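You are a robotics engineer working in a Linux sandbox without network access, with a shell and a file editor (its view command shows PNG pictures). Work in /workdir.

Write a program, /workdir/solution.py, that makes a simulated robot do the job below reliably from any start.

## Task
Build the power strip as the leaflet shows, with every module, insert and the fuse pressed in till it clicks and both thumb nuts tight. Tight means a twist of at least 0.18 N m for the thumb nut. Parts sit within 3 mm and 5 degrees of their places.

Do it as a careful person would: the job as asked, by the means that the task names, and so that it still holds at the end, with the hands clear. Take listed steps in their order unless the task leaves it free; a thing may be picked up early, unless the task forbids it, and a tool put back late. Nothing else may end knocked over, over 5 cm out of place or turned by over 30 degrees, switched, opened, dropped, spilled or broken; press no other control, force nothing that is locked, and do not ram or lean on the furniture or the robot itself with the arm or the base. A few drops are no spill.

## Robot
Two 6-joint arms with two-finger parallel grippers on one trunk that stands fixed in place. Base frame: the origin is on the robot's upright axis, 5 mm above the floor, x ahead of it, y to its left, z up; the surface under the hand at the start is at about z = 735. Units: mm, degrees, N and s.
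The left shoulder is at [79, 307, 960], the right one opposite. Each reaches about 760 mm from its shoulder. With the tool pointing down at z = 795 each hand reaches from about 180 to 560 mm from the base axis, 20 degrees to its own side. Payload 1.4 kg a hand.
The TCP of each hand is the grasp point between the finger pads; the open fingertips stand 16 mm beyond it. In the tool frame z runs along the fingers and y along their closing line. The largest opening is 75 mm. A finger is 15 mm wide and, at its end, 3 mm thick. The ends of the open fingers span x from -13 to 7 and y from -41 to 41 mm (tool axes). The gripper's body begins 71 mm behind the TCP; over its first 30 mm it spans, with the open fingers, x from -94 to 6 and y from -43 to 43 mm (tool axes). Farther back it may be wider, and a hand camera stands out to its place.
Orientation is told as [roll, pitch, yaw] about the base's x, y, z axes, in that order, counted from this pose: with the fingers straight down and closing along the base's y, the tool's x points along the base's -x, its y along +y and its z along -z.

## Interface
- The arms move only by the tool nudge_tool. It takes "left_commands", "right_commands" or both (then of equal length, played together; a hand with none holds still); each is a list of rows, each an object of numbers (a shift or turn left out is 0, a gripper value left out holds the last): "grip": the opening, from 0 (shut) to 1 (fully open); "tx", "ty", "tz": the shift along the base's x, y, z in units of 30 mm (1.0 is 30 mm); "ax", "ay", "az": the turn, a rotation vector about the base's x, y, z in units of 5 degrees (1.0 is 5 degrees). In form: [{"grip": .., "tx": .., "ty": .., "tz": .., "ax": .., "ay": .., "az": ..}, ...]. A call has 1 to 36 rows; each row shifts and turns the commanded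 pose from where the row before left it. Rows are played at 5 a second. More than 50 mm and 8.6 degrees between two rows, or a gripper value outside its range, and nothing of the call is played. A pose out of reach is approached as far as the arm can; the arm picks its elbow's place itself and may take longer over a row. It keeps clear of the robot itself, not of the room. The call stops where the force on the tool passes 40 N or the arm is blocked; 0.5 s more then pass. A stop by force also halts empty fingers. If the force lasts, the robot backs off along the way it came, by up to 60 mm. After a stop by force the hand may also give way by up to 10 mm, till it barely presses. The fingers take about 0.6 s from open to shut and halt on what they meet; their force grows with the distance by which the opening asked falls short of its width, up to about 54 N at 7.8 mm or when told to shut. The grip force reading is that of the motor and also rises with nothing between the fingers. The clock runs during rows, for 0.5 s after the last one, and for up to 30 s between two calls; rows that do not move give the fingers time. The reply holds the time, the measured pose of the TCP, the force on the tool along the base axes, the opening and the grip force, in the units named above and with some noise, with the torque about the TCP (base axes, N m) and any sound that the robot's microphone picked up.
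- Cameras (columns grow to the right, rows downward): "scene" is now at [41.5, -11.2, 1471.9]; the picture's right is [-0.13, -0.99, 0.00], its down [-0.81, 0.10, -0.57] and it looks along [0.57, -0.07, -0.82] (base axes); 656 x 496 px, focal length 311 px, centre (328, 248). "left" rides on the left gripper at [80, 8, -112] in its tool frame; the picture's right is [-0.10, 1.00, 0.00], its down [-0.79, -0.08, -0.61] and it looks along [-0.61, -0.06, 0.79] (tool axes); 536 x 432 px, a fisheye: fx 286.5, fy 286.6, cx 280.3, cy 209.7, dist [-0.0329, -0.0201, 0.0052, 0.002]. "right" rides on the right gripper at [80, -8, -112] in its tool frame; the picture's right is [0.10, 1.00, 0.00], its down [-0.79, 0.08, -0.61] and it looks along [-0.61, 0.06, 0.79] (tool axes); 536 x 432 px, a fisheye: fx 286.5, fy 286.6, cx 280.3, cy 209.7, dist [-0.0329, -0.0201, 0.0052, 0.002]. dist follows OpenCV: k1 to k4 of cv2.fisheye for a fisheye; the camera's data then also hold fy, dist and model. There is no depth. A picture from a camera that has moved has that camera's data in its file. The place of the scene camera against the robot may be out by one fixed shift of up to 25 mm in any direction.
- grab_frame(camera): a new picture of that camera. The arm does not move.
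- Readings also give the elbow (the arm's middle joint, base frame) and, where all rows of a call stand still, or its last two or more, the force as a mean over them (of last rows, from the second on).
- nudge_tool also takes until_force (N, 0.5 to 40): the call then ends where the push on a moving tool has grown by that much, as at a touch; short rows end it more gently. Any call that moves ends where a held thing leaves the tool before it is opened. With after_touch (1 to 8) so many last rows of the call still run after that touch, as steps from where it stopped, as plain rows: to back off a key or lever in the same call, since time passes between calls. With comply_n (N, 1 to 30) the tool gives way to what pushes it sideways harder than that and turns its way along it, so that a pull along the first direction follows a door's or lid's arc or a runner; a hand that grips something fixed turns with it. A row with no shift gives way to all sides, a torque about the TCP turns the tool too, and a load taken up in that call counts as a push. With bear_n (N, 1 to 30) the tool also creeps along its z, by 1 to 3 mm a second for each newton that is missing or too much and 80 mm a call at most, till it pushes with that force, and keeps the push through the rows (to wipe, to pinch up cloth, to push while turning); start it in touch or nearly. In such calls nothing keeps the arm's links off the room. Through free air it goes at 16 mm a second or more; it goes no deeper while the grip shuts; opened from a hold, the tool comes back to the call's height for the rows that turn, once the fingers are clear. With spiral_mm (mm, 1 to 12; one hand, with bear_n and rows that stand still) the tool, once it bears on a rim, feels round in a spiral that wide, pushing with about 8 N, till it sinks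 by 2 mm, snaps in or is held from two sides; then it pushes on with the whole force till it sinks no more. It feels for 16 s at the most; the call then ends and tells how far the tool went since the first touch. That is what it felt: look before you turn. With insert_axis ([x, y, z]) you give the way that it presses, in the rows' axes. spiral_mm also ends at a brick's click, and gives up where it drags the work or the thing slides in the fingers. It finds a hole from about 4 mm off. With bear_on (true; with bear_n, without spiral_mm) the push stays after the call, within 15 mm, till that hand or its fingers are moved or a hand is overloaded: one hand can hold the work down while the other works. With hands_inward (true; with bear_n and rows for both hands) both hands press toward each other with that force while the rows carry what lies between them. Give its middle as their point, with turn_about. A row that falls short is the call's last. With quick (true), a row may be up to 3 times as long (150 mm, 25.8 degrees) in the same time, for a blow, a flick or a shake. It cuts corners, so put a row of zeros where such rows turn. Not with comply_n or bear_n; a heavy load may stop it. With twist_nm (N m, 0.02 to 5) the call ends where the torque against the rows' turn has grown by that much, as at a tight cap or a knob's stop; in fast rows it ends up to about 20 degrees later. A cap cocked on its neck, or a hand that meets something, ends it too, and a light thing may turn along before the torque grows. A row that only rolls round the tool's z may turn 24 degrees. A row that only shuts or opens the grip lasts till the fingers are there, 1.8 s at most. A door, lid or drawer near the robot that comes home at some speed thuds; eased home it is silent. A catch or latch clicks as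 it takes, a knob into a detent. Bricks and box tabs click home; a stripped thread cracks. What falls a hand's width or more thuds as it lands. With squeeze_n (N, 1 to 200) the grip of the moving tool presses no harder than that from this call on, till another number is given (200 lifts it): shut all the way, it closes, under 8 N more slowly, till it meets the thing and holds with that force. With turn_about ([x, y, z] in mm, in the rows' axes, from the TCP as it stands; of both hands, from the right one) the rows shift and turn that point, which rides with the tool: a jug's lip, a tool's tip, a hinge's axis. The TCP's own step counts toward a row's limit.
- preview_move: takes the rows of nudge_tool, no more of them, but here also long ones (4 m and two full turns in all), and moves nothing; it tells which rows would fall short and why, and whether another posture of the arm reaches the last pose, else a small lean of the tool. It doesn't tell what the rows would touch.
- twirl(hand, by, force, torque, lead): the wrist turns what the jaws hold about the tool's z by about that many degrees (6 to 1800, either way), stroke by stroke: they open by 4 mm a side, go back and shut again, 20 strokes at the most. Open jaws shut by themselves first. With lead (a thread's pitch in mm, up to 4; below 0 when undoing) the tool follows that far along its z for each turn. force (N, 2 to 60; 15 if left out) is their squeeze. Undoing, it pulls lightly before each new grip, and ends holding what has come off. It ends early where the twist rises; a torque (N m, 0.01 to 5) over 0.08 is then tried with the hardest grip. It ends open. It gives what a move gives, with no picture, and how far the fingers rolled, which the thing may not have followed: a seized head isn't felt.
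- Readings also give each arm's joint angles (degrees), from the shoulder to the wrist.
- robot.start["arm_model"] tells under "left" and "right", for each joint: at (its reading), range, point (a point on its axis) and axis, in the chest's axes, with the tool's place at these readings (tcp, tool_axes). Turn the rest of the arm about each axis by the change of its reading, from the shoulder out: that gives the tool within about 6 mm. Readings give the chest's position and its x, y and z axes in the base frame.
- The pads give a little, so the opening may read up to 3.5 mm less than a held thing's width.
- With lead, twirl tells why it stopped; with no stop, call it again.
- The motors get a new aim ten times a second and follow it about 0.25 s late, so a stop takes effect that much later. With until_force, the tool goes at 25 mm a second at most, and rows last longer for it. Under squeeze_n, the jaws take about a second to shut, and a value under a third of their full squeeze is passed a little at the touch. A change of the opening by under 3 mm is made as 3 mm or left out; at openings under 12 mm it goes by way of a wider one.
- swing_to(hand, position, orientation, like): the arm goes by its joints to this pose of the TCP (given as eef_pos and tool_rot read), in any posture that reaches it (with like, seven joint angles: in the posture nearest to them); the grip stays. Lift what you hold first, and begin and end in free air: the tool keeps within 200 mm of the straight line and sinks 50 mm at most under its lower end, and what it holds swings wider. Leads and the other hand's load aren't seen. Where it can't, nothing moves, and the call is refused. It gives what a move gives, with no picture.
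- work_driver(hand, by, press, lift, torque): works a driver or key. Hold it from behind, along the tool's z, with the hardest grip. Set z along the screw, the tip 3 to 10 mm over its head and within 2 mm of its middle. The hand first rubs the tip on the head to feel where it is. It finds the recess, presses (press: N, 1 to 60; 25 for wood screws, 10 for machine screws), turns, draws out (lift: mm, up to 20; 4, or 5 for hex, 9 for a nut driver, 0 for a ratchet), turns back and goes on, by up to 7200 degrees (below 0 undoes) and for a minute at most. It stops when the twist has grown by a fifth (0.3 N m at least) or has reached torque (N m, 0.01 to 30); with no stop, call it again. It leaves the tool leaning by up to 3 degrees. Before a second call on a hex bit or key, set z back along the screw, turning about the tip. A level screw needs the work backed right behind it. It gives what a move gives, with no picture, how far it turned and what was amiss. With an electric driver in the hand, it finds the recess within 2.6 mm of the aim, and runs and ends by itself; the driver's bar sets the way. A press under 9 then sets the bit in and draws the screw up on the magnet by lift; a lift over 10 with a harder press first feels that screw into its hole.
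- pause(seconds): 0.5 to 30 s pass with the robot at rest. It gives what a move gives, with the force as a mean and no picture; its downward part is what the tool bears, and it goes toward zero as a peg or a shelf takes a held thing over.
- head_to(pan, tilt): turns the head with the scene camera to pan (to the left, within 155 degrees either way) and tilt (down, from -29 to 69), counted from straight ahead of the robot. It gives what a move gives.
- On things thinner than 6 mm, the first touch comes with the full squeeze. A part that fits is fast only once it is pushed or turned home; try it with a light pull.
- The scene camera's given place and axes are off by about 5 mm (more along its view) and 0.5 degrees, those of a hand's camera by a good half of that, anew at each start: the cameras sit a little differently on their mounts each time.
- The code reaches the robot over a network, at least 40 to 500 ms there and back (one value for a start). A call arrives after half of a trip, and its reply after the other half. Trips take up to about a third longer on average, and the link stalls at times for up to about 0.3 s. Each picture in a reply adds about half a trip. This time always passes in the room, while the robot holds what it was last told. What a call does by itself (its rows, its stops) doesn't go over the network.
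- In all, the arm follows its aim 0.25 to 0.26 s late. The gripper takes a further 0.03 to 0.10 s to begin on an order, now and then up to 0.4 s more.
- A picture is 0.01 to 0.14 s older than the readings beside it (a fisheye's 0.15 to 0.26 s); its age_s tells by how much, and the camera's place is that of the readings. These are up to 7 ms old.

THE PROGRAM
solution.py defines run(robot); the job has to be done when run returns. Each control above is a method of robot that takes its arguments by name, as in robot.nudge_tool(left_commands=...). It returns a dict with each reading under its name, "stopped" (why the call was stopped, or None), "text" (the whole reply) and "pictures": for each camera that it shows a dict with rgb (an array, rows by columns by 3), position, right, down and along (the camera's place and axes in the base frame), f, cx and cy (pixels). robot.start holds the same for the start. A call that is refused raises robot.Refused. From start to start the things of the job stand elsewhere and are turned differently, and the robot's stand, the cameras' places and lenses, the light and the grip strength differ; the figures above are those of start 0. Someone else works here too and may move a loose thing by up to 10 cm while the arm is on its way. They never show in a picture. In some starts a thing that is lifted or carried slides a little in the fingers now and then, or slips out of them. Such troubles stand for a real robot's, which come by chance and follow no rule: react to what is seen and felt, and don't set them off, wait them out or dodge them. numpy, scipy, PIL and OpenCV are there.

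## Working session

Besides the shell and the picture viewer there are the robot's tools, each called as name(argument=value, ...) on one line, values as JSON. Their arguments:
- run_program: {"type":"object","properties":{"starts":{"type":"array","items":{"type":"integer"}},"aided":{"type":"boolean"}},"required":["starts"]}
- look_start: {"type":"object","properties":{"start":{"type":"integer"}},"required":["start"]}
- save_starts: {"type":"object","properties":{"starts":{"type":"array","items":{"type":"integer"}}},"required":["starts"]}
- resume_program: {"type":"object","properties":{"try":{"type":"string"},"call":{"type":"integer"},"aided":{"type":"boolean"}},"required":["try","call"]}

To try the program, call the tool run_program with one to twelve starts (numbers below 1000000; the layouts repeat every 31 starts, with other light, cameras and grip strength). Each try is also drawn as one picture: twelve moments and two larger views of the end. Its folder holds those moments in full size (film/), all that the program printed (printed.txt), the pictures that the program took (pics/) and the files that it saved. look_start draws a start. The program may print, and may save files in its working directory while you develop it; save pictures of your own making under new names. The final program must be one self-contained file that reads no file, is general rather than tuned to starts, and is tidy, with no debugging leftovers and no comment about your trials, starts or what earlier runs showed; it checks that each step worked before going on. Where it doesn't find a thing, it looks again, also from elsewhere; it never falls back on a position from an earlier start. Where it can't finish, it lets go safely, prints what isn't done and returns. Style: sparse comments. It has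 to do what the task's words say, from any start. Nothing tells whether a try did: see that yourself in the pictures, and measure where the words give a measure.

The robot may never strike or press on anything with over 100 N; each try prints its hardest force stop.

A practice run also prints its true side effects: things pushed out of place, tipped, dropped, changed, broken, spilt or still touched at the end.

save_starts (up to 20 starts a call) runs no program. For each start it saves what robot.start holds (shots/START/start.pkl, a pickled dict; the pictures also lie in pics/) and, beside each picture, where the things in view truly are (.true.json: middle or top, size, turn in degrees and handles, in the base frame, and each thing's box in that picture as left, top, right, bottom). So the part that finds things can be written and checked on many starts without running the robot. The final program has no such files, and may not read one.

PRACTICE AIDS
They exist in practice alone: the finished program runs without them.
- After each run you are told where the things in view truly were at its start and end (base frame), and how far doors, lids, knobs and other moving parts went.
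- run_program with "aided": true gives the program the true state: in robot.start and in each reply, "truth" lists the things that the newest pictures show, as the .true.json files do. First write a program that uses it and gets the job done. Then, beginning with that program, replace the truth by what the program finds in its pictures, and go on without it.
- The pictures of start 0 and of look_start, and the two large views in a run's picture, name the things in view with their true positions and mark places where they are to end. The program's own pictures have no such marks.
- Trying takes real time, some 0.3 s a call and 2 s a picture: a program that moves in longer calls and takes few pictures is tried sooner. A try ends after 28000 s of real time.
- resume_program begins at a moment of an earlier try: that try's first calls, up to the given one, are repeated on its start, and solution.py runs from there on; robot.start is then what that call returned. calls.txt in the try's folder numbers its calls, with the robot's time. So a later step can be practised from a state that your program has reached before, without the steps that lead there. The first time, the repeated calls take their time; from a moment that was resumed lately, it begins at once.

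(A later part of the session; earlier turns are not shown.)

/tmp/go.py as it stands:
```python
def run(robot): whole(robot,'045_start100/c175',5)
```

```bash
cd /workdir && cat src/j_scout.py src/g_find.py && cat dev/dr.py && cat dev/go.sh dev/build.sh
```

```text
# ---------------------------------------------------------------- surveying the table

KIT = {"cover": 1, "fuse module": 1, "white module": 2, "red module": 1, "charger": 1, "data module": 1,
       "end block": 2, "fuse": 1, "blue insert": 1, "yellow insert": 1, "nut": 2}


class Scout(Rig):
    """Finds the channel, the parts and what else lies about, and finds them again when they have moved."""

    def survey(self):
        belief = self.belief
        search = self.find_channel()
        leaflet = search.leaflet(belief.pose(self.channel)).pose
        belief.put(Part("leaflet"), None, raised(leaflet, belief.table - leaflet[2, 3]), 3 * LYING)
        belief.measure(search.view, belief.parts[-1], 0.5)
        for arm in self.arms:
            self.calibrate(arm)
        searches = [self.overview()]
        belief.measure(searches[0].view, self.channel, 0.6)
        for kind, count in KIT.items():
            with contextlib.suppress(Trouble):
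                while len(self.known(kind)) < count:
                    self.seek(kind, searches)
        belief.orient(searches[0].view)
        bare, strange, shown = np.any([search.ground() for search in searches], axis=0)
        unfit = ~bare & (strange | ~shown)
        feet = [apply(body.pose, body.bounds() * np.array([1, 0, 0]))[:, :2] for body in belief.bodies()]
        sides = ConvexHull(np.concatenate(feet)).equations
        among = (GRID[..., :2] @ sides[:, :2].T + sides[:, 2]).max(-1) < 15    # only between the parts is there table for sure
        self.ground[:] = np.where(among & ~opened(unfit, 7), Relief.BARE, Relief.VOID)
        self.ground[opened(unfit & ~opened(unfit, 110), 12)] = Relief.CLUTTER

    def known(self, kind):
        return [part for part in self.belief.parts if part.kind == kind]

    def clutter(self, place, radius):
        """The cells so near a place that are taken to hold something that isn't part of the kit."""
        return (self.ground == Relief.CLUTTER) & (norm(GRID[..., :2] - place[:2], axis=-1) < radius)

    def overview(self, pan=0):
        for arm in self.arms:
            self.park(arm)
        self.robot.head_to(pan=pan, tilt=55)
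        return Search(self.belief, self.picture())

    def find_channel(self):
        belief = self.belief
        for pan in (0, 20, -20):
            search = self.overview(pan)
            for lead in search.leads("channel"):
                fit = search.identify("channel", lead, np.eye(4))
                belief.put(self.channel, None, resting("channel", 1, fit.pose, belief.table), 5 * LYING)
                if fit.colour > 0.3 and belief.measure(search.view, self.channel, 0.65).good:
                    return search
                belief.forget(self.channel)
        raise Trouble("the channel isn't in sight")

    def check_channel(self):
        """Follows the channel if it has been moved."""
        belief, search = self.belief, self.overview()
        if not belief.measure(search.view, self.channel, 0.6).good:
            body, others = belief.assembly(self.channel)
            poses = [shift(x, y, 0) @ body.pose @ turn(2, yaw) for x in (-80, 0, 80) for y in (-80, 0, 80) for yaw in range(-30, 31, 3)]
            fit = search.best_fit(body, others, poses, 45)
            if fit.share > 0.55:
                belief.put(self.channel, None, resting("channel", 1, fit.pose, belief.table), LYING)

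    def calibrate(self, arm):
        """Learns an arm's flaws by looking at the whole channel, then at its nearer half, from several sides."""
        tried, found = [], 0
        for attempt in range(16):
            channel = self.belief.pose(self.channel)
            along = np.linspace(-190 if found < 3 else 0, 190, 7) * np.sign(channel[1, 0]) * arm.side
            with contextlib.suppress(Trouble):
                view = self.peer(apply(channel, np.outer(along, [1, 0, 0])), 330 - 15 * found, tried, [arm], OPEN - 8 * found)
                self.belief.measure(view, Part("fingers", np.eye(4), arm), 0.7)
                if self.belief.anchor(view, self.channel, 0.72).good:
                    found += 1
                    if found < 3:
                        self.belief.review(view, self.channel)
                elif (attempt - found) % 3 == 1:
                    self.check_channel()
            if found == 7:
                return
        if found < 4:
            raise Trouble(f"the {arm.name} hand doesn't see the channel")

    def peer(self, points, distance, tried, arms=None, gap=OPEN, directions=(-UP,)):
        """Takes a picture of some points with the hand that has the best view."""
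        ways = [(*self.viewpoint(arm, points, distance, tried, directions), arm) for arm in arms or self.arms]
        tool, cost, arm = min(ways, key=lambda way: way[1] + 0.5 * (way[2] in self.parked))
        if cost == np.inf:
            raise Trouble(f"no hand can look at {np.round(np.mean(points, axis=0))}")
        tried.append(tool)
        self.travel(arm, tool, gap=gap, rest=4)
        return self.picture(arm)

    def lookouts(self, kind, searches):
        """Where to look for a part: where it last was, at the leads from the head's camera, then all over."""
        if kind in self.traces:
            yield from [np.r_[self.traces.pop(kind)[:2], 90]] * 2
        for pan in (0, 25, -25):
            scene = searches[0] if searches and not searches[0].view.arm and not pan else self.overview(pan)
            leads = scene.leads(kind, 4 if pan else 6)
            seen = [any(search.view.arm and norm(search.view.eye[:2] - lead[:2]) < 100 for search in searches) for lead in leads]
            yield from leads[np.argsort(seen, kind="stable")][:2 if pan else 4]
        yield from ((x, y, 90) for y in range(-550, 551, 220) for x in (240, 450, 660))

    def seek(self, kind, searches):
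        """Looks about till it has found one more part of a kind."""
        count, tried = len(self.known(kind)), []
        for x, y, yaw, *_ in self.lookouts(kind, searches):
            spine = np.outer(np.linspace(-0.5, 0.5, 7), [extent(kind)[0], 0, 0])
            points = apply(shift(x, y, self.belief.table + 15) @ turn(2, yaw), spine)
            with contextlib.suppress(Trouble):
                view = self.peer(points, 310 if kind == "cover" else 250, tried)
                self.belief.anchor(view, self.channel)
                searches.append(self.notice(view, kind, np.array([x, y, yaw, 0])))
            if len(self.known(kind)) > count:
                return self.known(kind)[-1]
            del tried[:-1]
        self.fallen.add(kind)
        raise Trouble(f"the {kind} isn't to be found")

    def notice(self, view, wanted, hunch):
        """Takes note of the missing parts that a view shows.

        The wanted kind is also tried at a hunch, and on all its faces; but any box would pass for a lying module."""
        belief, search = self.belief, Search(self.belief, view)
        for kind, count in KIT.items():
            for lead in [*search.leads(kind, 3), *[hunch] * (kind == wanted)] if len(self.known(kind)) < count else ():
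                if len(self.known(kind)) == count or norm(np.r_[lead[:2], belief.table] - view.eye) > 400:
                    continue
                ways = rests(kind, belief.scale)
                fit = search.identify(kind, lead, ways.pop(int(extent(kind).argmax() == 2)))
                may_lie = kind not in MODULES or kind in self.fallen and self.clutter(lead, 12).sum() < 30
                if kind == wanted and fit.share < 0.85 and may_lie:
                    rivals = [search.identify(kind, lead, rest) for rest in ways]
                    fit = max([fit] + [rival for rival in rivals if rival.share > fit.share + 0.08], key=lambda fit: fit.merit)
                if search.convinces(kind, fit, 0.77 if kind == wanted else 0.82):
                    part = Part(kind, unsure=fit.pose[2, 2] < 0.9 or kind in self.fallen)
                    belief.put(part, None, resting(kind, belief.scale, fit.pose, belief.table), LYING)
                    belief.measure(view, part, 0.6)
        return search

    def lose(self, part):
        pose = self.belief.pose(part)
        if part.carrier or pose[2, 2] < 0.9:
            self.fallen.add(part.kind)
        self.traces[part.kind] = pose[:3, 3]
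        self.belief.forget(part)

    def confirm(self, view, part):
        """Makes sure that a loose part lies as it is thought to, or else forgets it."""
        belief = self.belief
        belief.anchor(view, self.channel)
        good, pose = belief.verify(view, part).good, belief.pose(part)
        if pose[2, 3] < resting(part.kind, belief.scale, pose, belief.table + 4)[2, 3]:
            part.unsure &= belief.review(view, part) < 4
            good = good or belief.verify(view, part).good
        if not good:
            self.lose(part)
            raise Trouble(f"the {part.kind} isn't where it should be")

    def inspect(self, part):
        """Looks at a part from its ends till it is clear which way round it lies."""
        tried, pose = [], self.belief.pose(part)
        axis = pose[:3, 2 if abs(pose[2, 2]) < 0.9 else 0]
        directions = unit([axis - 1.1 * UP, -axis - 1.1 * UP])
        while part.unsure and len(tried) < 3:
            self.confirm(self.peer([middle_of(part.kind, self.belief.scale, pose)], 200, tried, directions=directions), part)
            directions = unit([-np.sign(tried[-1][:3, :3] @ SIGHT @ axis) * axis - 1.1 * UP])
        part.unsure = False


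# ---------------------------------------------------------------- finding things

# Ranges of hue, saturation and brightness, with the table as white of brightness 1.
ANY_HUE = (-999, 999)
DARK, PALE = (ANY_HUE, (-1, 0.4), (-1, 0.56)), (ANY_HUE, (-1, 0.2), (0.55, 9))
LOOKS = {
    "channel": DARK, "fuse module": DARK, "nut": DARK, "charger": (ANY_HUE, (-1, 0.3), (0.36, 0.76)),
    "white module": PALE, "cover": PALE, "red module": ((-35, 20), (0.45, 2), (0.25, 9)),
    "data module": ((10, 75), (0.12, 0.55), (0.5, 9)), "end block": ((85, 180), (0.22, 2), (0.15, 9)),
    "blue insert": ((190, 250), (0.38, 2), (0.3, 9)), "yellow insert": ((30, 70), (0.55, 2), (0.45, 9)),
    "fuse": ((0, 40), (0.5, 2), (0.5, 9)),
}
FAINT = {"white module": 0.1, "data module": 0.1, "charger": -0.35}    # these can look much like the table around them
CELL = 2.5
GRID = np.stack(np.meshgrid(np.arange(120, 900, CELL), np.arange(-750, 750, CELL), 0, indexing="ij"), -1)[:, :, 0]


def blur(image, sigma):
    return cv2.GaussianBlur(np.asarray(image, np.float32), (0, 0), sigma)


def opened(mask, width):
    """The part of a mask on the grid that is at least so wide."""
    disc = cv2.getStructuringElement(cv2.MORPH_ELLIPSE, (int(width / CELL) | 1,) * 2)
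    return cv2.morphologyEx(mask.astype(np.uint8), cv2.MORPH_OPEN, disc) > 0


class Search:
    """Looks in one view for things that are not yet known."""

    def __init__(self, belief, view):
        self.belief, self.view = belief, view
        belief.orient(view)
        self.pixels = np.stack(np.meshgrid(*(np.arange(n) for n in view.rgb.shape[1::-1])), -1)
        spots, grey = view.on_plane(self.pixels, belief.table), view.tones[..., 0]
        usable = view.shows(self.pixels, 2) & ~self.covered(view.screens, 9)
        near = usable & (norm(spots[..., :2] - [430, 0], axis=-1) < (700 if view.arm else 260))
        near = near if near.any() else usable.copy()
        near &= grey > 0.6 * np.percentile(grey[near], 95)
        low, high = np.percentile(grey[near], (40, 75))
        tint = blur(view.rgb, 0.7) / np.median(view.rgb[near & (grey >= low) & (grey <= high)], axis=0)
        rough = blur(np.hypot(*np.gradient(np.log(grey + 10))), 0.8)
        calm = rough < 1.2 * np.percentile(rough[near], 30) + 0.017
        plain = (usable & calm & (np.ptp(tint, axis=-1) < 0.12) & (np.abs(tint[..., 1] - 0.95) < 0.33))[..., None]
        spread = 30 if view.arm else 12
        tint *= (blur(plain, spread)[..., None] + 0.01) / (blur(tint * plain, spread) + 0.01)
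        self.hsv = cv2.cvtColor(tint.astype(np.float32), cv2.COLOR_RGB2HSV)
        self.usable, self.plain = usable, plain[..., 0]

    def covered(self, bodies, swell=3):
        """The pixels that show these bodies."""
        coarse = self.pixels[::2, ::2] + 0.5
        owner = cast(bodies, self.view.eye, self.view.rays(coarse).reshape(-1, 3))[3].reshape(coarse.shape[:2])
        mask = cv2.resize((owner >= 0).astype(np.uint8), self.pixels.shape[1::-1], interpolation=cv2.INTER_NEAREST)
        return cv2.dilate(mask, np.ones((swell, swell), np.uint8)) > 0

    def flat(self, image, height):
        """An image laid onto the grid, so high above the table."""
        uv = self.view.project(GRID + (self.belief.table + height) * UP)
        return sample(np.asarray(image, np.float32), uv) * self.view.shows(uv, 1)

    def likeness(self, kind):
        """For each pixel, from 0 to 1, how well it suits a kind of part."""
        low, high = np.array(LOOKS[kind], np.float32).T
        hsv = self.hsv.copy()
        hsv[..., 0] = (hsv[..., 0] + 60) % 360 - 60
        return np.clip(np.minimum(hsv - low, high - hsv) / [10, 0.08, 0.06] + 0.5, 0, 1).prod(-1) * (1 - self.plain * (LOOKS[kind] is PALE))

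    def leads(self, kind, most=5):
        """Likely places (x, y, yaw, score) for a kind of part, the best first."""
        self.belief.orient(self.view)
        length, width, height = extent(kind) * self.belief.scale
        long = length > 100
        level, free = min(height, width) / 2 - 12 * (kind == "channel"), self.usable & ~self.covered(self.belief.bodies(), 5)
        image, seen, plain = (self.flat(mask * free, level) for mask in (self.likeness(kind), 1, self.plain))
        if kind in FAINT:
            image = 0.5 * image + 0.5 * seen * ~opened((plain > 0.5) | (seen < 0.5), 24)
        if long:
            u, v = np.mgrid[-90:91, -90:91] * CELL
            yaws, responses = np.arange(0, 180, 3), []
            for c, s in zip(np.cos(np.radians(yaws)), np.sin(np.radians(yaws))):
                outside = np.maximum(np.abs(c * u + s * v) - length / 2, np.abs(c * v - s * u) - width / 2 - 3)
                core, ring = (outside < 0) & (outside > -20), (outside > 4) & (outside < 16)
                responses.append(cv2.filter2D(image, -1, core / core.sum() - ring / ring.sum()))
            response, yaw = np.max(responses, 0), yaws[np.argmax(responses, 0)]
        else:
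            sigma = 0.5 * (length * width * height) ** (1 / 3) / CELL
            (xx, xy), (_, yy) = (np.gradient(slope) for slope in np.gradient(blur(image, sigma) * -sigma ** 2))
            response, yaw = (xx + yy) / 2 - np.hypot((xx - yy) / 2, xy), 0 * xx
            response *= np.clip(5 * (blur(plain, 22) + 0.02) / (blur(seen, 22) + 0.03) - 0.5, 0, 1)
        response /= 1 + (norm(GRID - [430, 0, 0], axis=-1) / (400 if long else 900)) ** 2
        response *= np.hypot(GRID[..., 0] - 60, np.abs(GRID[..., 1]) - 300) < 790
        peaks = (response == ndimage.maximum_filter(response, int(width / CELL) + 4)) & (response > 0.05)
        found = np.c_[GRID[peaks][:, :2], yaw[peaks], response[peaks]]
        return found[np.argsort(-found[:, 3])[:most]]

    def best_fit(self, body, others, poses, span=0):
        """Tries a body at all these poses, each slid by up to span; gives the fit that explains most edges."""
        prior = stiffness([8, 8, 0.5, 0.3, 0.3, 15] if self.view.arm else [15, 15, 4, 0.2, 0.2, 5])
        if span:
            swept = sorted((sweep(self.view, body.at(pose), span, others) for pose in poses), key=lambda found: -found[1])
            poses = [pose for pose, _ in swept[:4]]
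        return max((refine(self.view, body.at(pose), prior, others) for pose in poses), key=lambda fit: fit.merit)

    def match(self, kind, poses, span=0):
        """The best fit of a part at one of these poses or their lookalikes, with its colouring."""
        belief = self.belief
        body, others = Body(SHAPES[kind], None, belief.scale), belief.bodies()
        poses = lookalikes(kind, belief.scale, self.best_fit(body, others, poses, span).pose)
        fit = self.best_fit(body, others, [resting(kind, belief.scale, pose, belief.table) for pose in poses])
        fit.colour = self.colouring(kind, fit.pose) if fit.share > 0.5 else 0
        return fit

    def identify(self, kind, lead, rest):
        """The best fit of a part that lies near a lead in this way."""
        length, width, _ = extent(kind)
        if length > 100:
            ways = [shift(x, 0, 0) @ turn(2, yaw) for x in (-44, 0, 44) for yaw in (-2, 0, 2)]
        else:
            ways = turn(2, range(0, 180 if kind not in ROUND else 360 if abs(rest[2, 2]) < 0.9 else 1, 12))
        span = 5 + width / 3 + 12 * (kind in FAINT)
        return self.match(kind, shift(*lead[:2], self.belief.table) @ turn(2, lead[2]) @ ways @ rest, span)

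    def convinces(self, kind, fit, least):
        """Whether a fit has this share of its edges and the right colour, and no other module's face fits there better."""
        corners = apply(fit.pose, Body(SHAPES[kind], None, self.belief.scale).corners())
        if fit.share < least - 0.12 * (kind == "cover") or fit.colour < FAINT.get(kind, 0.3):
            return False
        for other in set(MODULES) - {kind} if kind in MODULES and fit.pose[2, 2] > 0.9 else ():
            rival = self.match(other, [fit.pose])
            if rival.share - fit.share > 0.1 * (fit.colour - rival.colour) + 0.3 * (1 - rival.count / fit.count):
                return False
        return self.view.shows(self.view.project(corners)).mean() > 0.85

    def colouring(self, kind, pose):
        """How much more a part's colour shows inside its outline than just around it."""
        body = Body(SHAPES[kind][:1 if kind == "fuse" else None], pose, self.belief.scale)
        free, like = self.usable & ~self.covered(self.belief.bodies()), self.likeness(kind)
        inside = self.covered([body], 1)
        away = ndimage.distance_transform_edt(~inside)
        inner, outer = like[inside & free], like[(away > 2) & (away < 7) & free]
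        return inner.sum() / (len(inner) + 1) - outer.sum() / (len(outer) + 1)

    def leaflet(self, channel):
        """The pose of the leaflet, which stands somewhere behind the channel."""
        yaw = wrap(bearing(channel[:3, 0]) + 90, 180) - 90
        poses = [shift(channel[:3, 3]) @ turn(2, yaw) @ shift(x, y, 0) @ turn(2, skew) @ turn(0, LEAFLET_LEAN)
                 for x in (-120, 0, 120) for y in (100, 220) for skew in range(-20, 21, 4)]
        return self.best_fit(Body(SHAPES["leaflet"], None), self.belief.bodies(), poses, 65)

    def ground(self):
        """The cells of the grid that this view shows as bare table, as something unknown, and at all."""
        away = GRID + self.belief.table * UP - self.view.eye
        shown = (self.flat(self.usable, 0) > 0.9) & (norm(away[..., :2], axis=-1) < -1.5 * away[..., 2])
        free = shown & (self.flat(self.covered(self.belief.bodies(), 11), 0) < 0.1)
        bare = opened((self.flat(self.plain, 0) > 0.5) | ~free, 12)
        return free & bare, free & ~bare, shown


import sys,re; sys.path.insert(0,'/workdir/dev')
from lib import *
NAME={'fuse module':'fuse module','white module':'mains module','red module':'mains module','charger':'charger module','data module':'data module','end block':'end block','fuse':'fuse carrier','blue insert':'data insert','nut':'thumb nut'}
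def scenes():
    for s in (33,36,37,43,46):
        d=rundir(f'44_{s}')
        for kind,c,n,t,st,T in pickle.load(open(d+'/drops.pkl','rb')):
            job=state(f'44_{s}/{c}'); B=job.belief; v,D=getview(d,n,job.arms); B.x,B.P,L=pickle.loads(st)
            for p,l in zip(B.parts,L): p.local=l
            B.orient(v); T=[x for x in T if x['name']==NAME[str(kind)]]
            yield s,c,n,str(kind),job,v,t,T and min(T,key=lambda x:norm(np.array(x['centre'][:2])-t[:2]))
if __name__=='__main__':
    ims=[]; last=None
    for s,c,n,kind,job,v,t,T in scenes():
        if (s,c)==last: continue
        last=s,c; B=job.belief
        print(s,c,n,kind,T and (np.round(apply(inv(B.pose(job.channel)),T['centre'])),T['tilt'],'from trace',round(norm(np.array(T['centre'][:2])-t[:2]))))
        u=v.project(np.array([T['centre'] if T else t]))[0]; x,y=np.clip(u-90,0,[536-180,432-180]).astype(int)
        ims.append(overlay(v,[],z=1.6,crop=(x,y,x+180,y+180),text=f'{s}/{n} {kind}'))
    mont(ims,5)
#!/bin/bash
# go.sh STATE|- UPTO : builds the traced job (STATE like 034_start2/c120)
cd /workdir; st=None; [ "$1" != - ] && st="'$1'"
echo "def run(robot): whole(robot,$st,$2)" > /tmp/go.py; dev/build.sh dev/harness.py /tmp/go.py
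#!/bin/bash
# build.sh            : src/*.py -> solution.py
# build.sh dev files  : src/*.py + files -> dev/built.py, solution.py imports it (so that states can be pickled)
cd /workdir
if [ $# -eq 0 ]; then cat src/*.py > solution.py; python3 -c "import solution" && wc -l solution.py; rm -rf __pycache__
else cat src/*.py $@ > dev/built.py; printf 'import sys\nsys.path.insert(0, "/workdir/dev")\nfrom built import run\n' > solution.py; (cd dev; python3 -c "import built"); fi
python3 /workdir/dev/lint.py
```

```bash
cd /workdir && sed -n '/def recover/,/^class Seat/p' src/k_job.py; cat src/d_vision.py src/c_parts.py
```

```text
    def recover(self):
        """Gets the hands empty and clear after a trouble."""
        for arm in set(self.arms) - self.parked:
            part = self.load(arm)
            if part and arm.gap < 4:
                self.lose(part)
            arm.relax()
            arm.play(gap=0 if self.load(arm) or arm.gap < 4 else arm.gap + 6, rest=3, squeeze_n=200)
            if self.load(arm):
                self.lift(part, HOVER)
            else:
                self.rise(arm)
        if self.channel in self.belief.parts:
            self.check_channel()
        for part in filter(None, map(self.load, self.arms)):
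            planner, arm = self.planner(part), part.carrier
            rest = resting(part.kind, self.belief.scale, self.belief.pose(part), 0)
            stages, costs = planner.stages(part.kind, [shift(*-rest[:2, 3], 0) @ rest])
            costs = np.minimum(costs, 20) + np.minimum(planner.effort(arm, stages @ inv(part.local), arm.gap), 30)
            self.put_down(part, stages[costs.argmin()])


# ---------------------------------------------------------------- the job

SEATED = np.array([0.5, 0.4, 1.2, 0.4, 0.4, 0.4])   # how far a part may be off in its seat
WIGGLE = np.array([(0, 0, 0), (1, 0, 1), (-1, 0, -1), (0, 1, 0), (0, -1, 0), (0, 0, 0)])     # along x and y, about z
NUT_TWIST = 0.3     # N m, well over what counts as tight, as the reading is rough


@dataclass(eq=False)
class Seat:
# ---------------------------------------------------------------- vision

OPPONENT = np.array([[0.33, 0.34, 0.33], [0.6, -0.6, 0.0], [0.3, 0.3, -0.6]], np.float32)


def sample(image, uv):
    flat = np.nan_to_num(uv.reshape(-1, 2), nan=-9).astype(np.float32)
    padded = np.resize(flat, (len(flat) // 1024 + 1, 1024, 2))
    out = cv2.remap(image, padded, None, cv2.INTER_LINEAR, borderMode=cv2.BORDER_REPLICATE)
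    return out.reshape((-1,) + image.shape[2:])[:len(flat)].reshape(uv.shape[:-1] + image.shape[2:])


class View:
    """A picture with its lens, the camera's pose and the bodies known to stand in the way."""

    def __init__(self, picture, arm=None):
        self.rgb = np.asarray(picture["rgb"], np.float32)
        self.focal = np.array([picture["f"], picture.get("fy", picture["f"])])
        self.centre = np.array([picture["cx"], picture["cy"]]) - 0.5
        self.dist = picture.get("dist")
        self.arm, self.screens = arm, []
        self.pose = self.given = self.given_pose(picture)
        self.tones = cv2.GaussianBlur(self.rgb @ OPPONENT.T, (0, 0), 0.7)

    @staticmethod
    def given_pose(picture):
        pose = shift(picture["position"])
        pose[:3, :3] = Rotation.from_matrix(np.c_[picture["right"], picture["down"], picture["along"]]).as_matrix()
        return pose

    @property
    def eye(self):
        return self.pose[:3, 3]

    def bend(self, theta):
        return 1 + np.polyval(np.r_[self.dist[::-1], 0], theta * theta)

    def project(self, points):
        p = apply(inv(self.pose), points)
        if self.dist is None:
            return p[..., :2] / np.maximum(p[..., 2:], 1) * self.focal + self.centre
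        r = np.hypot(p[..., 0], p[..., 1]) + 1e-9
        theta = np.minimum(np.arctan2(r, p[..., 2]), 1.5)
        return p[..., :2] * (theta * self.bend(theta) / r)[..., None] * self.focal + self.centre

    def rays(self, uv):
        p = (np.asarray(uv, float) - self.centre) / self.focal
        r = norm(p, axis=-1, keepdims=True) + 1e-9
        theta = np.arctan(r)
        for _ in range(0 if self.dist is None else 6):
            theta = r / self.bend(theta)
        return np.concatenate([p / r * np.sin(theta), np.cos(theta)], -1) @ self.pose[:3, :3].T

    def on_plane(self, uv, z):
        rays = self.rays(uv)
        return self.eye + rays * (z - self.eye[2]) / np.minimum(rays[..., 2:], -1e-3)

    def shows(self, uv, border=5):
        inside = ((uv > border) & (uv < np.array(self.rgb.shape[1::-1]) - 1 - border)).all(-1)
        if self.dist is not None:
            inside &= norm((uv - self.centre) / self.focal, axis=-1) < 0.99 - border / self.focal[0]
        return inside


class Outline:
    """The edges of a body that a view should show, with the step of colour expected across each."""

    def __init__(self, view, body, others=(), pitch=3.0):
        lo, hi = body.bounds()
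        nearest = np.clip(apply(inv(body.pose), view.eye), lo, hi)
        distance = norm(apply(body.pose, nearest) - view.eye) + 15
        spacing = pitch * distance / view.focal[0]
        points, tangents = body.edges(view.eye, spacing)
        uv, across = self.lay(view, body.pose, points, tangents)
        apart = norm(view.project(apply(body.pose, points + spacing * tangents)) - uv, axis=1) / pitch
        keep = view.shows(uv) & (np.diff(np.cumsum(np.minimum(1.3 * apart, 1)) // 1, prepend=0) > 0)
        points, tangents, uv, across = points[keep], tangents[keep], uv[keep], across[keep]
        reach = norm(apply(body.pose, points) - view.eye, axis=1)
        steps = np.array([0, -0.4, 0.4, -2.0, 2.0, -5.0, 5.0])
        rays = view.rays(uv + steps[:, None, None] * across).reshape(-1, 3)
        depth, normal, paint, owner = (a.reshape((7, len(uv)) + a.shape[1:])
                                       for a in cast([body, *others, *view.screens], view.eye, rays))
        depth = np.minimum(depth, 1e4)
        tone = PAINT_RGB[paint] * (0.8 + 0.2 * normal[..., 2:]) @ OPPONENT.T

        def differ(i, j):
            return (paint[i] != paint[j]) | ((normal[i] * normal[j]).sum(1) < 0.7)

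        step, wide = tone[2] - tone[1], tone[4] - tone[3]
        strong = np.minimum(norm(wide, axis=1), norm(step, axis=1)) > 0.165 * (tone[1] + tone[2])[:, 0]
        shaded = (paint[1] == paint[2]) & (paint[1] != METAL) & (np.abs(normal[1, :, 2] - normal[2, :, 2]) > 0.7)
        shaded &= reach > 210    # nearer things lie in the hand's shadow
        cliff = np.abs(depth[1] - depth[2]) > 0.08 * reach
        keep = (depth[0] > reach - 0.6) & (differ(1, 2) | cliff) & ~((paint == FINGER) & (owner > 0)).any(0)
        keep &= norm(tone[3] - tone[1], axis=1) + norm(tone[4] - tone[2], axis=1) < 0.7 * norm(step, axis=1) + 8
        keep &= strong | ~(differ(1, 3) | differ(2, 4))
        self.points, self.tangents = points[keep], tangents[keep]
        self.expected = (unit(step) * (strong | shaded)[:, None])[keep]
        self.faintest = np.where(strong, 2.0, 1.0)[keep]
        self.weight = np.where(strong, 1.0, 0.45)[keep]
        if body.solids is SHAPES["cover"]:      # its long rails don't tell where it ends
            self.weight *= np.where(np.abs(self.tangents[:, 0]) < 0.99, 2.5, 0.8)
        self.slack = np.hypot(0.8, 0.45 * view.focal[0] / reach)[keep]

    @staticmethod
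    def lay(view, pose, points, tangents):
        uv = view.project(apply(pose, points))
        along = unit(view.project(apply(pose, points + 0.2 * tangents)) - uv)
        return uv, along[..., ::-1] * [1, -1]

    def profile(self, view, uv, across, steps):
        """Edge strength (about 1 is the faintest that counts) at so many pixels beside each point."""
        spots = uv[:, None] + steps[:, None] * across[:, None]
        along, d = across[:, None, ::-1] * [1.2, -1.2], 0.7 * across[:, None]
        before, after = (sum(sample(view.tones, spots + k * along + s * d) for k in (-1, 0, 1)) / 3 for s in (-1, 1))
        strength = norm(after - before, axis=-1)
        agreement = ((after - before) * self.expected[:, None]).sum(-1)
        known = self.expected.any(1)[:, None]
        strength = np.where(known, np.clip(2 * agreement, 0, strength), strength)
        level = (after + before)[..., 0].mean(1, keepdims=True) / 2
        return strength / ((1.2 + 0.008 * level) * self.faintest[:, None])

    def match(self, view, pose, radius):
        """For each point: its place and normal in the picture, how far off the edge is, and how clear."""
        uv, across = self.lay(view, pose, self.points, self.tangents)
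        steps = np.arange(-radius - 0.5, radius + 0.51, 0.5)
        s = self.profile(view, uv, across, steps)
        a, b, c = s[:, :-2], s[:, 1:-1], s[:, 2:]
        merit = np.where((b >= a) & (b > c), b / (b + 3), 0) * np.exp(-0.6 * (steps[1:-1] / radius) ** 2)
        i, j = np.arange(len(uv)), merit.argmax(1)
        a, b, c = a[i, j], b[i, j], c[i, j]
        gap = steps[j + 1] + 0.25 * (a - c) / np.minimum(a - 2 * b + c, -1e-6)
        clear = np.where(merit[i, j] > 0, np.clip(b - 0.6, 0, 1.2) / 1.2, 0)
        return uv, across, np.where(clear > 0, gap, 0), clear


@dataclass
class Fit:
    pose: np.ndarray
    expected: float = 0.0       # how many edge points should show
    count: float = 0.0          # how many were found
    info: np.ndarray = None     # inverse covariance of a step of the pose, from the picture alone
    good: bool = False
    colour: float = 0.0

    @property
    def share(self):
        return self.count / max(self.expected, 12)

    @property
    def merit(self):
        return self.count - 0.7 * (self.expected - self.count)


def stiffness(sigmas, axes=None):
    """Inverse covariance of a step, from deviations along and about the given axes."""
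    B = np.kron(np.eye(2), np.eye(3) if axes is None else axes[:3, :3])
    return B @ np.diag(1 / np.square(np.asarray(sigmas, float))) @ B.T


def refine(view, body, prior, others=(), radii=(5, 3, 2), anchor=None):
    """Moves a body until its edges lie on those of the picture; the prior ties it to the anchor pose."""
    pose, anchor = body.pose, body.pose if anchor is None else anchor
    fit = Fit(pose)
    for radius in radii:
        outline = Outline(view, body.at(pose), others)
        if len(outline.points) < 6:
            return Fit(pose)
        trust = min(1.0, 30 / outline.weight.sum())
        for _ in range(2):
            uv, across, gap, clear = outline.match(view, pose, radius)
            goal = uv + across * gap[:, None]
            for tolerance in (0.5 * radius, 0.3 * radius, 0.2 * radius):
                world = apply(pose, outline.points)
                here = view.project(world)
                miss = ((goal - here) * across).sum(1)
                pull = np.stack([((view.project(world + 0.1 * e) - here) * across).sum(1) * 10 for e in np.eye(3)], 1)
                J = np.c_[pull, np.radians(np.cross(world - pose[:3, 3], pull))]
                w = trust * outline.weight * clear / (1 + (miss / tolerance) ** 2) ** 2
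                info = J.T @ (J * w[:, None])
                pose = moved(pose, np.linalg.solve(info + prior, J.T @ (w * miss) + prior @ offset(pose, anchor)))
        fit = Fit(pose, outline.weight.sum(), outline.weight @ (clear * (np.abs(miss) < outline.slack)), info)
    return fit


def sweep(view, body, span, others=(), heights=(0,), turns=(0,), grain=2.2):
    """Slides a body over a square of places, in steps of so many pixels; gives the best pose and its score."""
    outline = Outline(view, body, others, pitch=4.0)
    if len(outline.points) < 8:
        return body.pose, 0.0
    pick = np.linspace(0, len(outline.points) - 1, min(len(outline.points), 120)).astype(int)
    expected, weight, known = outline.expected[pick], outline.weight[pick], outline.expected[pick].any(1)
    middle = np.median(apply(body.pose, outline.points[pick]), axis=0)
    step = max(grain * norm(middle - view.eye) / view.focal[0], span / 14)
    line = np.arange(-int(span / step), int(span / step) + 1) * step
    shifts = np.array([(x, y, z) for x in line for y in line for z in heights], np.float32)
    reach = 0.8 * step * view.focal[0] / norm(middle - view.eye)
    best = body.pose, 0.0
    for a in turns:
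        pose = moved(body.pose, np.array([0, 0, 0, 0, 0, a]), middle)
        _, across = outline.lay(view, pose, outline.points[pick], outline.tangents[pick])
        uv = view.project(apply(pose, outline.points[pick]) + shifts[:, None])
        before, after = sample(view.tones, uv - reach * across), sample(view.tones, uv + reach * across)
        strength = norm(after - before, axis=-1)
        strength = np.where(known, np.clip(2 * ((after - before) * expected).sum(-1), 0, strength), strength)
        strength /= (3 + 0.012 * (after + before)[..., 0]) * outline.faintest[pick] ** 1.6
        score = (strength ** 2 / (1 + strength ** 2) * view.shows(uv, 3)) @ weight / weight.sum()
        if score.max() > best[1]:
            best = shift(shifts[score.argmax()]) @ pose, score.max()
    return best


def locate(view, body, spread, others):
    """The best fit of a body whose pose is known with this covariance."""
    outline = Outline(view, body, others)
    if outline.weight.sum() < 8:
        return Fit(body.pose)
    middle = np.median(apply(body.pose, outline.points), axis=0)
    lever = carried(np.eye(6), body.pose[:3, 3], middle)
    doubt = np.sqrt(np.diag(lever @ spread @ lever.T))
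    pixels = doubt[:3].max() * view.focal[0] / norm(middle - view.eye)

    def from_(start, radii):
        return refine(view, body.at(start), np.linalg.inv(spread), others, radii, body.pose)

    fits = [from_(body.pose, (5, 3, 2) if pixels > 1.2 else (3, 2))]
    if pixels > 2.5 and fits[0].share < 0.9:
        heights, turns = (np.array([0, -1.5, 1.5])[:1 + 2 * (d > small)] * d for d, small in ((doubt[2], 4), (doubt[5], 1)))
        fits.append(from_(sweep(view, body, 3 * doubt[:3].max(), others, heights, turns)[0], (7, 5, 3, 2)))
        for hop in np.random.default_rng(0).multivariate_normal(np.zeros(6), spread, 2 + 4 * (pixels > 6)):
            best = max(fits, key=lambda fit: fit.merit)
            fits.append(from_(moved(best.pose, hop * min(3 / pixels, 0.7)), (7, 4, 3, 2)))
    return max(fits, key=lambda fit: fit.merit)


# ---------------------------------------------------------------- the kit, at nominal size
# Each part has its origin under its middle. On the strip x runs from the fuse to the data module,
# and the yellow stripe lies towards -y.

FLOOR, WALL_TOP, STUD_TOP, STUD_X, BAY = 6.0, 19.4, 55.6, 162.0, 48.0
MODULE_H, BLOCK_H, INSERT_H, NUT_H, COVER_H = 36.0, 30.0, 29.0, 15.0, 20.7
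PLATE, PLATE_LENGTH, POCKET_X = 4.0, 35.5, 11.15


def module(paint, *holes):
    return [box(paint, 47, 45, 11, MODULE_H, holes=holes), box(paint, 44.8, 44.9, 0, 11)]


def mains(paint):
    return module(paint, rod(paint, 38.7, 20, MODULE_H)) + [rod("hole", 4.9, 20, 20.1, x=x) for x in (-9.6, 9.6)]


def insert(paint):
    return [box(paint, 14.6, 16.6, 0, INSERT_H, holes=[box("hole", 12, 8.8, 20, INSERT_H)])]


def drawing(x, y, slant):
    corners = [(x + u, y + v + slant * u, z) for z in (0.1, 0) for u, v in ((-59, -12), (59, -12), (59, 12), (-59, 12))]
    return wedge("dark", corners, [(0, 1), (1, 2), (2, 3), (3, 0)])


SHAPES = {
    "channel": [box("black", 368, 75.7, 2.1, FLOOR), box("stripe", 352.7, 7.2, FLOOR, FLOOR + 0.1, y=-32.4)]
    + [box("black", 1.9, 46.4, FLOOR, 14.1, x=k * BAY) for k in range(-3, 4)]
    + [solid for s in (-1, 1) for solid in (
        box("black", 360, 2.45, FLOOR, WALL_TOP, y=24.4 * s), box("copper", 287, 4.25, FLOOR, FLOOR + 0.1, y=9 * s),
        rod("metal", 5, FLOOR, 41, x=STUD_X * s), rod("metal", 6, 41, STUD_TOP, x=STUD_X * s))],
    "cover": [solid for s in (-1, 1) for solid in (
        box("metal", 360, 2.2, 0, COVER_H, y=24.9 * s),
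        box("metal", PLATE_LENGTH, 47.6, COVER_H - PLATE, COVER_H, x=162.25 * s,
            holes=[rod("hole", 6.9, COVER_H - PLATE, COVER_H, x=STUD_X * s)]))],
    "fuse module": module("dark", rod("hole", 12.6, 16, MODULE_H)),
    "white module": mains("white"),
    "red module": mains("red"),
    "charger": module("grey") + [box("slot", 12.6, 4.8, MODULE_H, MODULE_H + 0.1, y=y) for y in (-9.1, 9.1)],
    "data module": module("beige", *(box("beige", 15.4, 17.4, 20, MODULE_H, x=POCKET_X * s) for s in (-1, 1)))
    + [box("label", 38.6, 7, MODULE_H, MODULE_H + 0.2, y=-16.1)],
    "end block": [box("green", 30, 45, 0, BLOCK_H, holes=[rod("hole", 6.8, 0, BLOCK_H)])],
    "blue insert": insert("blue"),
    "yellow insert": insert("yellow"),
    "fuse": [rod("orange", 17.5, 20.3, 31.4), rod("cream", 12, 5.1, 20.3), rod("metal", 11.4, 0.4, 5.1)],
    "nut": [rod("dark", 24.9, 5, NUT_H, holes=[rod("dark", 6, 5, NUT_H)]), rod("dark", 13, 0, 5)],
    "leaflet": [box("metal", 420, 300, -4, 0, y=159), drawing(135.5, 71.5, 0), drawing(0, 78, -0.25),
                drawing(-134, 197, -0.25), rod("dark", 22, 0, 0.1, x=-121, y=133)],
}
UNSCALED, ROUND = ("fingers", "leaflet"), ("fuse", "nut")
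MODULES = ("fuse module", "white module", "red module", "white module", "charger", "data module")
LEAFLET_LEAN = 60


def extent(kind):
    return np.ptp(Body(SHAPES[kind], None).corners(), axis=0)


def twins(kind):
    """The turns that leave a part as it is."""
    return turn(2, np.arange(0, 360, 15 if kind in ROUND else 360 if kind in ("data module", "channel") else 180))


def rests(kind, scale):
    """The ways in which a part can lie with its middle over the origin: upright, on its sides, upside down."""
    if kind in ("channel", "cover"):
        return [np.eye(4)]
    sides = [turn(1, 81 if kind == "fuse" else 90)] + ([] if kind in ROUND else [turn(0, 90), turn(1, -90), turn(0, -90)])
    tilts = [np.eye(4), *sides, turn(1, 180)][:3 if kind == "end block" else None]
    corners = Body(SHAPES[kind], None, scale).corners()
    poses = [tilt @ shift(0, 0, -extent(kind)[2] * scale / 2) for tilt in tilts]
    return [raised(pose, -apply(pose, corners)[:, 2].min()) for pose in poses]


def resting(kind, scale, pose, level):
    """The nearest pose in which a part lies on a level surface."""
    poses = [pose]
    if kind == "end block":     # it is the same either way up
        poses = [*pose @ twins(kind), *pose @ shift(0, 0, BLOCK_H * scale) @ turn(1, 180) @ twins(kind)]
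    pose, rest = max(itertools.product(poses, rests(kind, scale)), key=lambda pair: round(pair[0][2, :3] @ pair[1][2, :3], 3))
    stand = pose @ inv(rest)
    return shift(*stand[:2, 3], level) @ turn(2, bearing(stand[:3, 0])) @ rest


def lookalikes(kind, scale, pose, overturned=False):
    """A part's pose, then the others that it is easily mistaken for."""
    size, middle = extent(kind), shift(0, 0, extent(kind)[2] * scale / 2)
    if kind == "cover":
        return pose @ shift(np.outer([0, -1, 1], [PLATE_LENGTH * scale, 0, 0]))
    flips = turn(1, (0, 90 if kind == "end block" else 180))[:1 + (overturned or pose[2, 2] < 0.9)]
    spins = turn(2, np.arange(0, 360 / len(twins(kind)), 90 if np.ptp(size[:2]) < 3 else 180))
    return pose @ middle @ (flips[:, None] @ spins).reshape(-1, 4, 4) @ inv(middle)


def middle_of(kind, scale, pose):
    return apply(pose, extent(kind)[2] * scale / 2 * UP)


def finger_solids(gap):
    """The gripper as its own camera sees it, in the tool frame."""
    tip = [(7, 0, 16), (7, 2.5, 16), (-5, 0, 16), (-5, 2.5, 16), (7, 0.3, -9), (7, 7, -9), (-26, 0.3, -9), (-26, 7, -9)]
    root = tip[4:] + [(7, 27, -51), (7, 27, -71), (7, 3, -71), (-60, 1, -49), (-94, 1, -62), (-94, 27, -62), (-94, 1, -71)]
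    solids = [wedge("finger", list(itertools.product((-94, 8), (-45, 45), (-200, -63))))]
    for s in (-1, 1):
        for corners, lines in ((tip, [(0, 1), (0, 2), (1, 5), (2, 6)]), (root, [])):
            solids.append(wedge("finger", [(x, s * (gap / 2 + y), z) for x, y, z in corners], lines))
    return solids
```

```bash
cd /workdir && cat src/h_plan.py; dev/go.sh - 15
```

```text
# ---------------------------------------------------------------- planning of grasps and regrasps

HOVER = 45.0        # height from which a hand looks and comes straight down
SPARE = 16.0        # by how much the open fingers are wider than what they take
BITE = 4.5          # how far the fingertips reach past the point that they hold
MOST_FORCE = 28.0
YAWS = turn(2, np.arange(0, 360, 15))
GRIP_HEIGHT = {"end block": 22, "blue insert": 21, "yellow insert": 21, "fuse": 26.5, "nut": 9.5, "cover": 10}


def grasps(kind, scale):
    """Tool poses in the part's frame, with the width between the fingers and a cost for holding it badly."""
    size, height = extent(kind) * scale, GRIP_HEIGHT.get(kind, 28.3) * scale
    pads, tips = [(0, 16 - BITE, 0), (3.5, 12.5, 0.6), (-2.5, 12.5, 0.6)], [(5, 14, 1.5), (-4, 14, 1.5)]
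    if size[1] > 30:
        pads, tips = pads[:1], [(0, 22, 1.5), (7, 24, 3), (-6, 24, 3)]
    ways = [(shift(0, 0, height), size[1], 0, pads), (shift(0, 0, size[2] / 2) @ turn(0, 90), size[2], 2, pads + tips)]
    if kind == "cover":
        ways = [(shift(x, 0, height), size[1], 0, [*pads, (0, 15, 1)]) for x in np.linspace(-1, 1, 5) * (STUD_X * scale - 76)]
    elif kind not in ROUND:
        ways.append((shift(0, 0, height) @ turn(2, 90), size[0], 0.5, pads))
        ways += [(shift(0, 0, height - 4) @ turn(2, 90 * i), size[1 - i], 0.5, tips) for i in (0, 1)]
    found = [(frame @ turn(2, flip) @ turn(1, tilt) @ DOWN @ shift(-x, 0, -z), width, cost + extra)
             for frame, width, cost, spots in ways for x, z, extra in spots for flip in (0, 180) for tilt in range(-180, 180, 6)]
    holds, widths, costs = (np.array(column) for column in zip(*found))
    blind = (kind == "cover") & (holds[:, 0, 3] * holds[:, 1, 1] > -55)     # the camera has neither end near it
    return holds, widths, costs + 6 * blind


def hand_points():
    """Points on the hand's skin for shut fingers; for each, which way it moves as they open."""
    points = []
    for z in (16, 13, 9, 5, 0, -5, -11, -18, -26, -34, -42, -50, -63):
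        back, thick = np.interp(z, (-50, -33, 16), (-94, -54, -6)), np.interp(z, (-50, -9, 16), (30, 7, 2.5))
        for side in (-1, 1):
            points += [(x, side * (thick + SPARE / 2), z, side) for x in np.linspace(back, 7, 3 + int((7 - back) / 25))]
            points += [(x, side * y, z, side) for x in (back, 7) for y in (0, thick / 2 + SPARE / 4)]
    points += [(x, y, -63, 0) for x in (-94, -60, -26, 7) for y in (-40, -13, 13, 40)]
    points += [(x, y, z, 0) for x, z in ((86, -106), (99, -120), (86, -134), (45, -118)) for y in (-20, 20)]
    points += [(-44 + r * np.cos(a), r * np.sin(a), z, 0) for r, z in ((45, -90), (32, -125), (50, -166), (45, -210))
               for a in np.arange(8) * np.pi / 4]
    return np.array(points)


HAND = hand_points()


def skin(tools, widths):
    points = HAND[:, :3] @ tools[:, :3, :3].transpose(0, 2, 1) + tools[:, None, :3, 3]
    return points + (np.reshape(widths, (-1, 1)) / 2 * HAND[:, 3])[..., None] * tools[:, None, :3, 1]


def off_trunk(points):
    """How far a set of points keeps off the beam and the arms' bases."""
    x, y, z = np.moveaxis(points, -1, 0)
    return np.minimum(np.maximum(x - 150, z - 895), np.maximum(np.hypot(x - 60, np.abs(y) - 300) - 63, z - 1050)).min(-1)


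class Relief:
    """The heights of all that stands on the table, swollen by several margins."""
    CORNER, CELLS, CELL, MARGINS = np.array([-100, -900]), (550, 900), 2.0, (1, 4, 8, 14)
    BARE, VOID, CLUTTER = -99, -20, 48

    def __init__(self, table, ground, lumps):
        """The ground holds heights on the grid. Each lump is a set of points whose hull reaches down to the table."""
        warp = np.c_[np.eye(2) * CELL, (GRID[0, 0, :2] - self.CORNER)[::-1]] / self.CELL
        ground = cv2.warpAffine(ground, warp, self.CELLS[::-1], flags=cv2.INTER_NEAREST, borderValue=self.VOID)
        self.table, heights = table, np.zeros(self.CELLS, np.float32)
        beam = np.array([(x, y, 890) for x in (-100, 146) for y in (-900, 900)])
        bases = [shoulder(side) + 60 * turn(2, np.arange(0, 360, 30))[:, :3, 0] + 90 * UP for side in (-1, 1)]
        for lump in sorted([beam, *bases, *lumps], key=lambda points: points[:, 2].max()):
            hull = cv2.convexHull(((lump[:, :2] - self.CORNER) / self.CELL * 16)[:, ::-1].astype(np.int32))
            cv2.fillConvexPoly(heights, hull, float(lump[:, 2].max()), shift=4)
        heights = np.maximum(heights, ground + np.float32(table))
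        discs = [cv2.getStructuringElement(cv2.MORPH_ELLIPSE, (int(m / self.CELL) * 2 + 1,) * 2) for m in self.MARGINS]
        self.maps = np.stack([cv2.dilate(heights, disc) + m for disc, m in zip(discs, self.MARGINS)], -1)
        self.room = cv2.distanceTransform((heights < table + self.BARE + 1).astype(np.uint8), cv2.DIST_L2, 5) * self.CELL

    def cell(self, points):
        index = np.clip(np.round((points[..., :2] - self.CORNER) / self.CELL).astype(int), 0, np.array(self.CELLS) - 1)
        return index[..., 0], index[..., 1]

    def clearance(self, tools, points):
        """How high a set of points that rides with the tool stays over everything, at each tool pose."""
        points = points @ tools[:, :3, :3].transpose(0, 2, 1) + tools[:, None, :3, 3]
        return (points[..., 2] - np.maximum(self.maps[self.cell(points)][..., -1], self.table + 30)).min(1)

    def crowding(self, tools, widths):
        """A cost for how near the hand comes to things at each tool pose; infinite where it would touch."""
        points = skin(tools, widths)
        broken, tip = (points[..., 2:] < self.maps[self.cell(points)]).sum(-1), HAND[:, 2] > -30
        over = points[..., 2] - self.table
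        cost = np.array([0, 0.05, 0.3, 1.2, np.inf])[broken[:, tip].max(1)]
        cost += np.array([0, 0.7, 3, np.inf, np.inf])[broken[:, ~tip].max(1)]
        return cost + pinch(over[:, tip].min(1), 1.2, 3) / 3 + pinch(over[:, ~tip].min(1), 5, 15)


def alike(tools, tool):
    """Which of some tool poses are turned much as another."""
    return np.einsum("...ab,ab->...", tools[..., :3, :3], tool[:3, :3]) > 2.97


def pinch(room, least, ample):
    """A cost that grows as some room shrinks from ample to the least that will do."""
    return np.where(room < least, np.inf, 3 * np.clip((ample - room) / (ample - least), 0, 1) ** 2)


def swung(channel, stud, pull):
    """The channel's pose when the stud at this x has been pulled so far towards the robot, about the other stud."""
    spin = np.degrees(pull / 2 / stud) * -np.sign(channel[0, 1])
    return channel @ shift(-stud, 0, 0) @ turn(2, spin) @ shift(stud, 0, 0)


@dataclass
class Move:
    arm: Arm
    grasp: np.ndarray    # the tool's pose in the part's frame
    width: float
    skew: float
    target: np.ndarray   # where the part goes
    final: bool
    cost: float


class Planner:
    def __init__(self, belief, arms, relief):
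        self.belief, self.arms, self.relief = belief, arms, relief

    def effort(self, arm, tools, widths, force=0.0):
        """A cost for working at each tool pose, coming from above and pressing down; infinite where it can't be."""
        q, above = (inverse(arm.side, raised(tools, height)) for height in (0, HOVER))
        lean = np.degrees(np.arccos(np.clip(-tools[:, 2, 2], -1, 1)))
        cost = (lean / 45) ** 2 + (q[:, 4] / 70) ** 2 + (q[:, 5] / 200) ** 2 + pinch(q[:, 2], 0, 70)
        cost += pinch(room_of(q), 1, 12) / 2 + pinch(room_of(above), -1, 4) / 3
        for i in np.array_split(np.flatnonzero(cost < np.inf), 1 + len(cost) // 2000):
            cost[i] += self.relief.crowding(tools[i], np.broadcast_to(widths, len(cost))[i])
            i = i[cost[i] < np.inf]
            read = self.belief.readings(arm, q[i], rounds=2)
            cost[i] += pinch(room_of(read), 2.5, 12) / 2 + pinch(room_of(read + above[i] - q[i]), -2, 4) / 3
            cost[i] += pinch(off_trunk(skin(frames(arm.side, read)[-1], np.broadcast_to(widths, len(cost))[i])), 13, 25)
            if force:   # fitting a part wants a steep view and an arm that isn't stretched
                cost[i] += pinch(room_of(read + strain(arm.side, q[i], 12 * UP, -force * UP)), -1, 4)
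                cost[i] += pinch(-tools[i, 2, :3] @ unit([-0.56, 0, 1]), -0.1, 0.95) * 1.5 + pinch(read[:, 2], 24, 55)
                cost[i] *= 1.4
        return cost

    def chart(self, poses, holds, widths, force=0.0):
        """The effort for each pose of a part, each arm and each grasp."""
        costs = np.full((len(poses), len(self.arms), len(holds)), np.inf, np.float32)
        ups = np.array(poses)[:, 2, :3]
        i, j = np.nonzero((np.abs(ups @ holds[:, :3, 1].T) < 0.17) & (ups @ holds[:, :3, 2].T < -0.42))
        for k, arm in enumerate(self.arms):
            costs[i, k, j] = self.effort(arm, np.array(poses)[i] @ holds[j], widths[j], force)
        return costs

    def first_move(self, part, goals, force, banned):
        """The first of the moves that best take a part to a goal, by way of free spots if need be.

        Each goal is a pose with a cost."""
        kind, scale, pose = part.kind, self.belief.scale, self.belief.pose(part)
        holds, widths, flaws = grasps(kind, scale)
        targets = np.concatenate([goal @ twins(kind) for goal, _ in goals])
        to_go, finals = np.repeat([cost for _, cost in goals], len(twins(kind))), len(targets)
        places, toll = self.chart(targets, holds, widths, force), flaws + 5
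        if places.min() == np.inf:
            raise Trouble(f"no hand can bring the {kind} to its place")

        def best(skew=0):
            """With a skew the fingers close askew, which only does for moving the part as it lies."""
            askew = moved(pose, np.r_[0, 0, 0, skew * UP], middle_of(kind, scale, pose))
            spins = inv(pose) @ askew @ twins(kind)[:None if kind in ROUND else 1]
            picks = self.chart(pose @ spins, holds, widths + abs(skew) / 3)
            for arm, tool in banned:
                picks[:, self.arms.index(arm)] += 8 * alike(pose @ spins[:, None] @ holds, tool)
            barred = (np.arange(len(targets)) < finals) | (targets[:, 2, 2] - pose[2, 2] > 0.5)
            onward = places + np.where(barred & bool(skew), np.inf, to_go)[:, None, None]
            total = picks + toll + onward.min(0) + abs(skew) / 2
            spin, arm, hold = np.unravel_index(total.argmin(), total.shape)
            target = onward[:, arm, hold].argmin()
            return Move(self.arms[arm], spins[spin] @ holds[hold], widths[hold] + abs(skew) / 3, abs(skew),
                        targets[target] @ inv(spins[spin]), target < finals, total.min())

        moves = [best()]
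        if moves[0].cost > 11:
            lean = angle(pose[2, :3], UP)
            ways = [rest for rest in rests(kind, scale) if lean > 135 or min(angle(rest[2, :3], up) for up in (UP, pose[2, :3])) < 20]
            stages, risk = self.stages(kind, ways)
            staged = self.chart(stages, holds, widths)
            targets, places, to_go = np.r_[targets, stages], np.r_[places, staged], np.r_[to_go, np.full(len(stages), np.inf)]
            for _ in range(4):
                left = (staged + toll + (places + to_go[:, None, None]).min(0)).min((1, 2)).reshape(-1, len(YAWS))
                free = (kind in ROUND) & (np.abs(stages[::len(YAWS), 2, 2:3]) > 0.9)
                to_go[finals:] = np.where(free, left.min(1, keepdims=True), left).ravel() + risk
            moves = [best(skew) for skew in (0, -12, 12, -24, 24)[:1 if kind == "cover" else None]]
        return min(moves, key=lambda move: move.cost)

    def best_pull(self, channel):
        """Which stud to pull towards the robot, and how far, so that the bays come into easy reach where there is room."""
        scale, pulls = self.belief.scale, np.r_[0, 20:91:10]
        holds, widths, flaws = grasps("charger", scale)
        bays = shift(np.outer(np.linspace(-STUD_X, STUD_X, 8), [scale, 0, 0]) + FLOOR * UP)
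        sides = np.array([(x * scale, y * scale, 0) for x in range(-184, 185, 4) for y in (-38, 38)])
        options = []
        for stud in (-STUD_X * scale, STUD_X * scale):
            poses = [swung(channel, stud, pull) for pull in pulls]
            efforts = [self.chart(pose @ bays, holds[flaws == 0], widths[flaws == 0], MOST_FORCE).min((1, 2)) for pose in poses]
            room = np.array([self.relief.room[self.relief.cell(apply(pose, sides))] for pose in poses])
            crowding = np.minimum(pinch(np.minimum.accumulate(room), 5, 28), 15)
            costs = np.clip(efforts, 1.5, 50).sum(1) + 2 * (crowding - crowding[0]).max(1) + pulls / 50 + 4 * (pulls > 0)
            options.append((costs.min(), stud, pulls[costs.argmin()]))
        return min(options)[1:]

    def stages(self, kind, ways):
        """Poses in which a part can be left at some well spread free spots, and a cost for each."""
        places = np.array(list(itertools.product(range(200, 640, 10), range(-450, 450, 10))), float)
        merit = 3 * np.minimum(self.relief.room[self.relief.cell(places)], 60) - 0.1 * norm(places - [380, 0], axis=1)
        spots, apart = [], np.full(len(places), 150.0)
        for _ in range(12):
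            spots.append(places[(merit + apart).argmax()])
            apart = np.minimum(apart, norm(places - spots[-1], axis=1))
        stages = np.concatenate([shift(*spot, self.belief.table) @ YAWS @ rest for rest in ways for spot in spots])
        length, width, height = extent(kind) * self.belief.scale
        spine = np.array([(x, 0, height / 2, 1) for x in np.linspace(-1, 1, 9) * (length - width) / 2])
        room = self.relief.room[self.relief.cell(spine @ stages.transpose(0, 2, 1))].min(1) - np.hypot(width, height) / 2
        return stages, pinch(room, 6, 45) + (kind == "fuse") * stages[:, 2, 2] * 4
```

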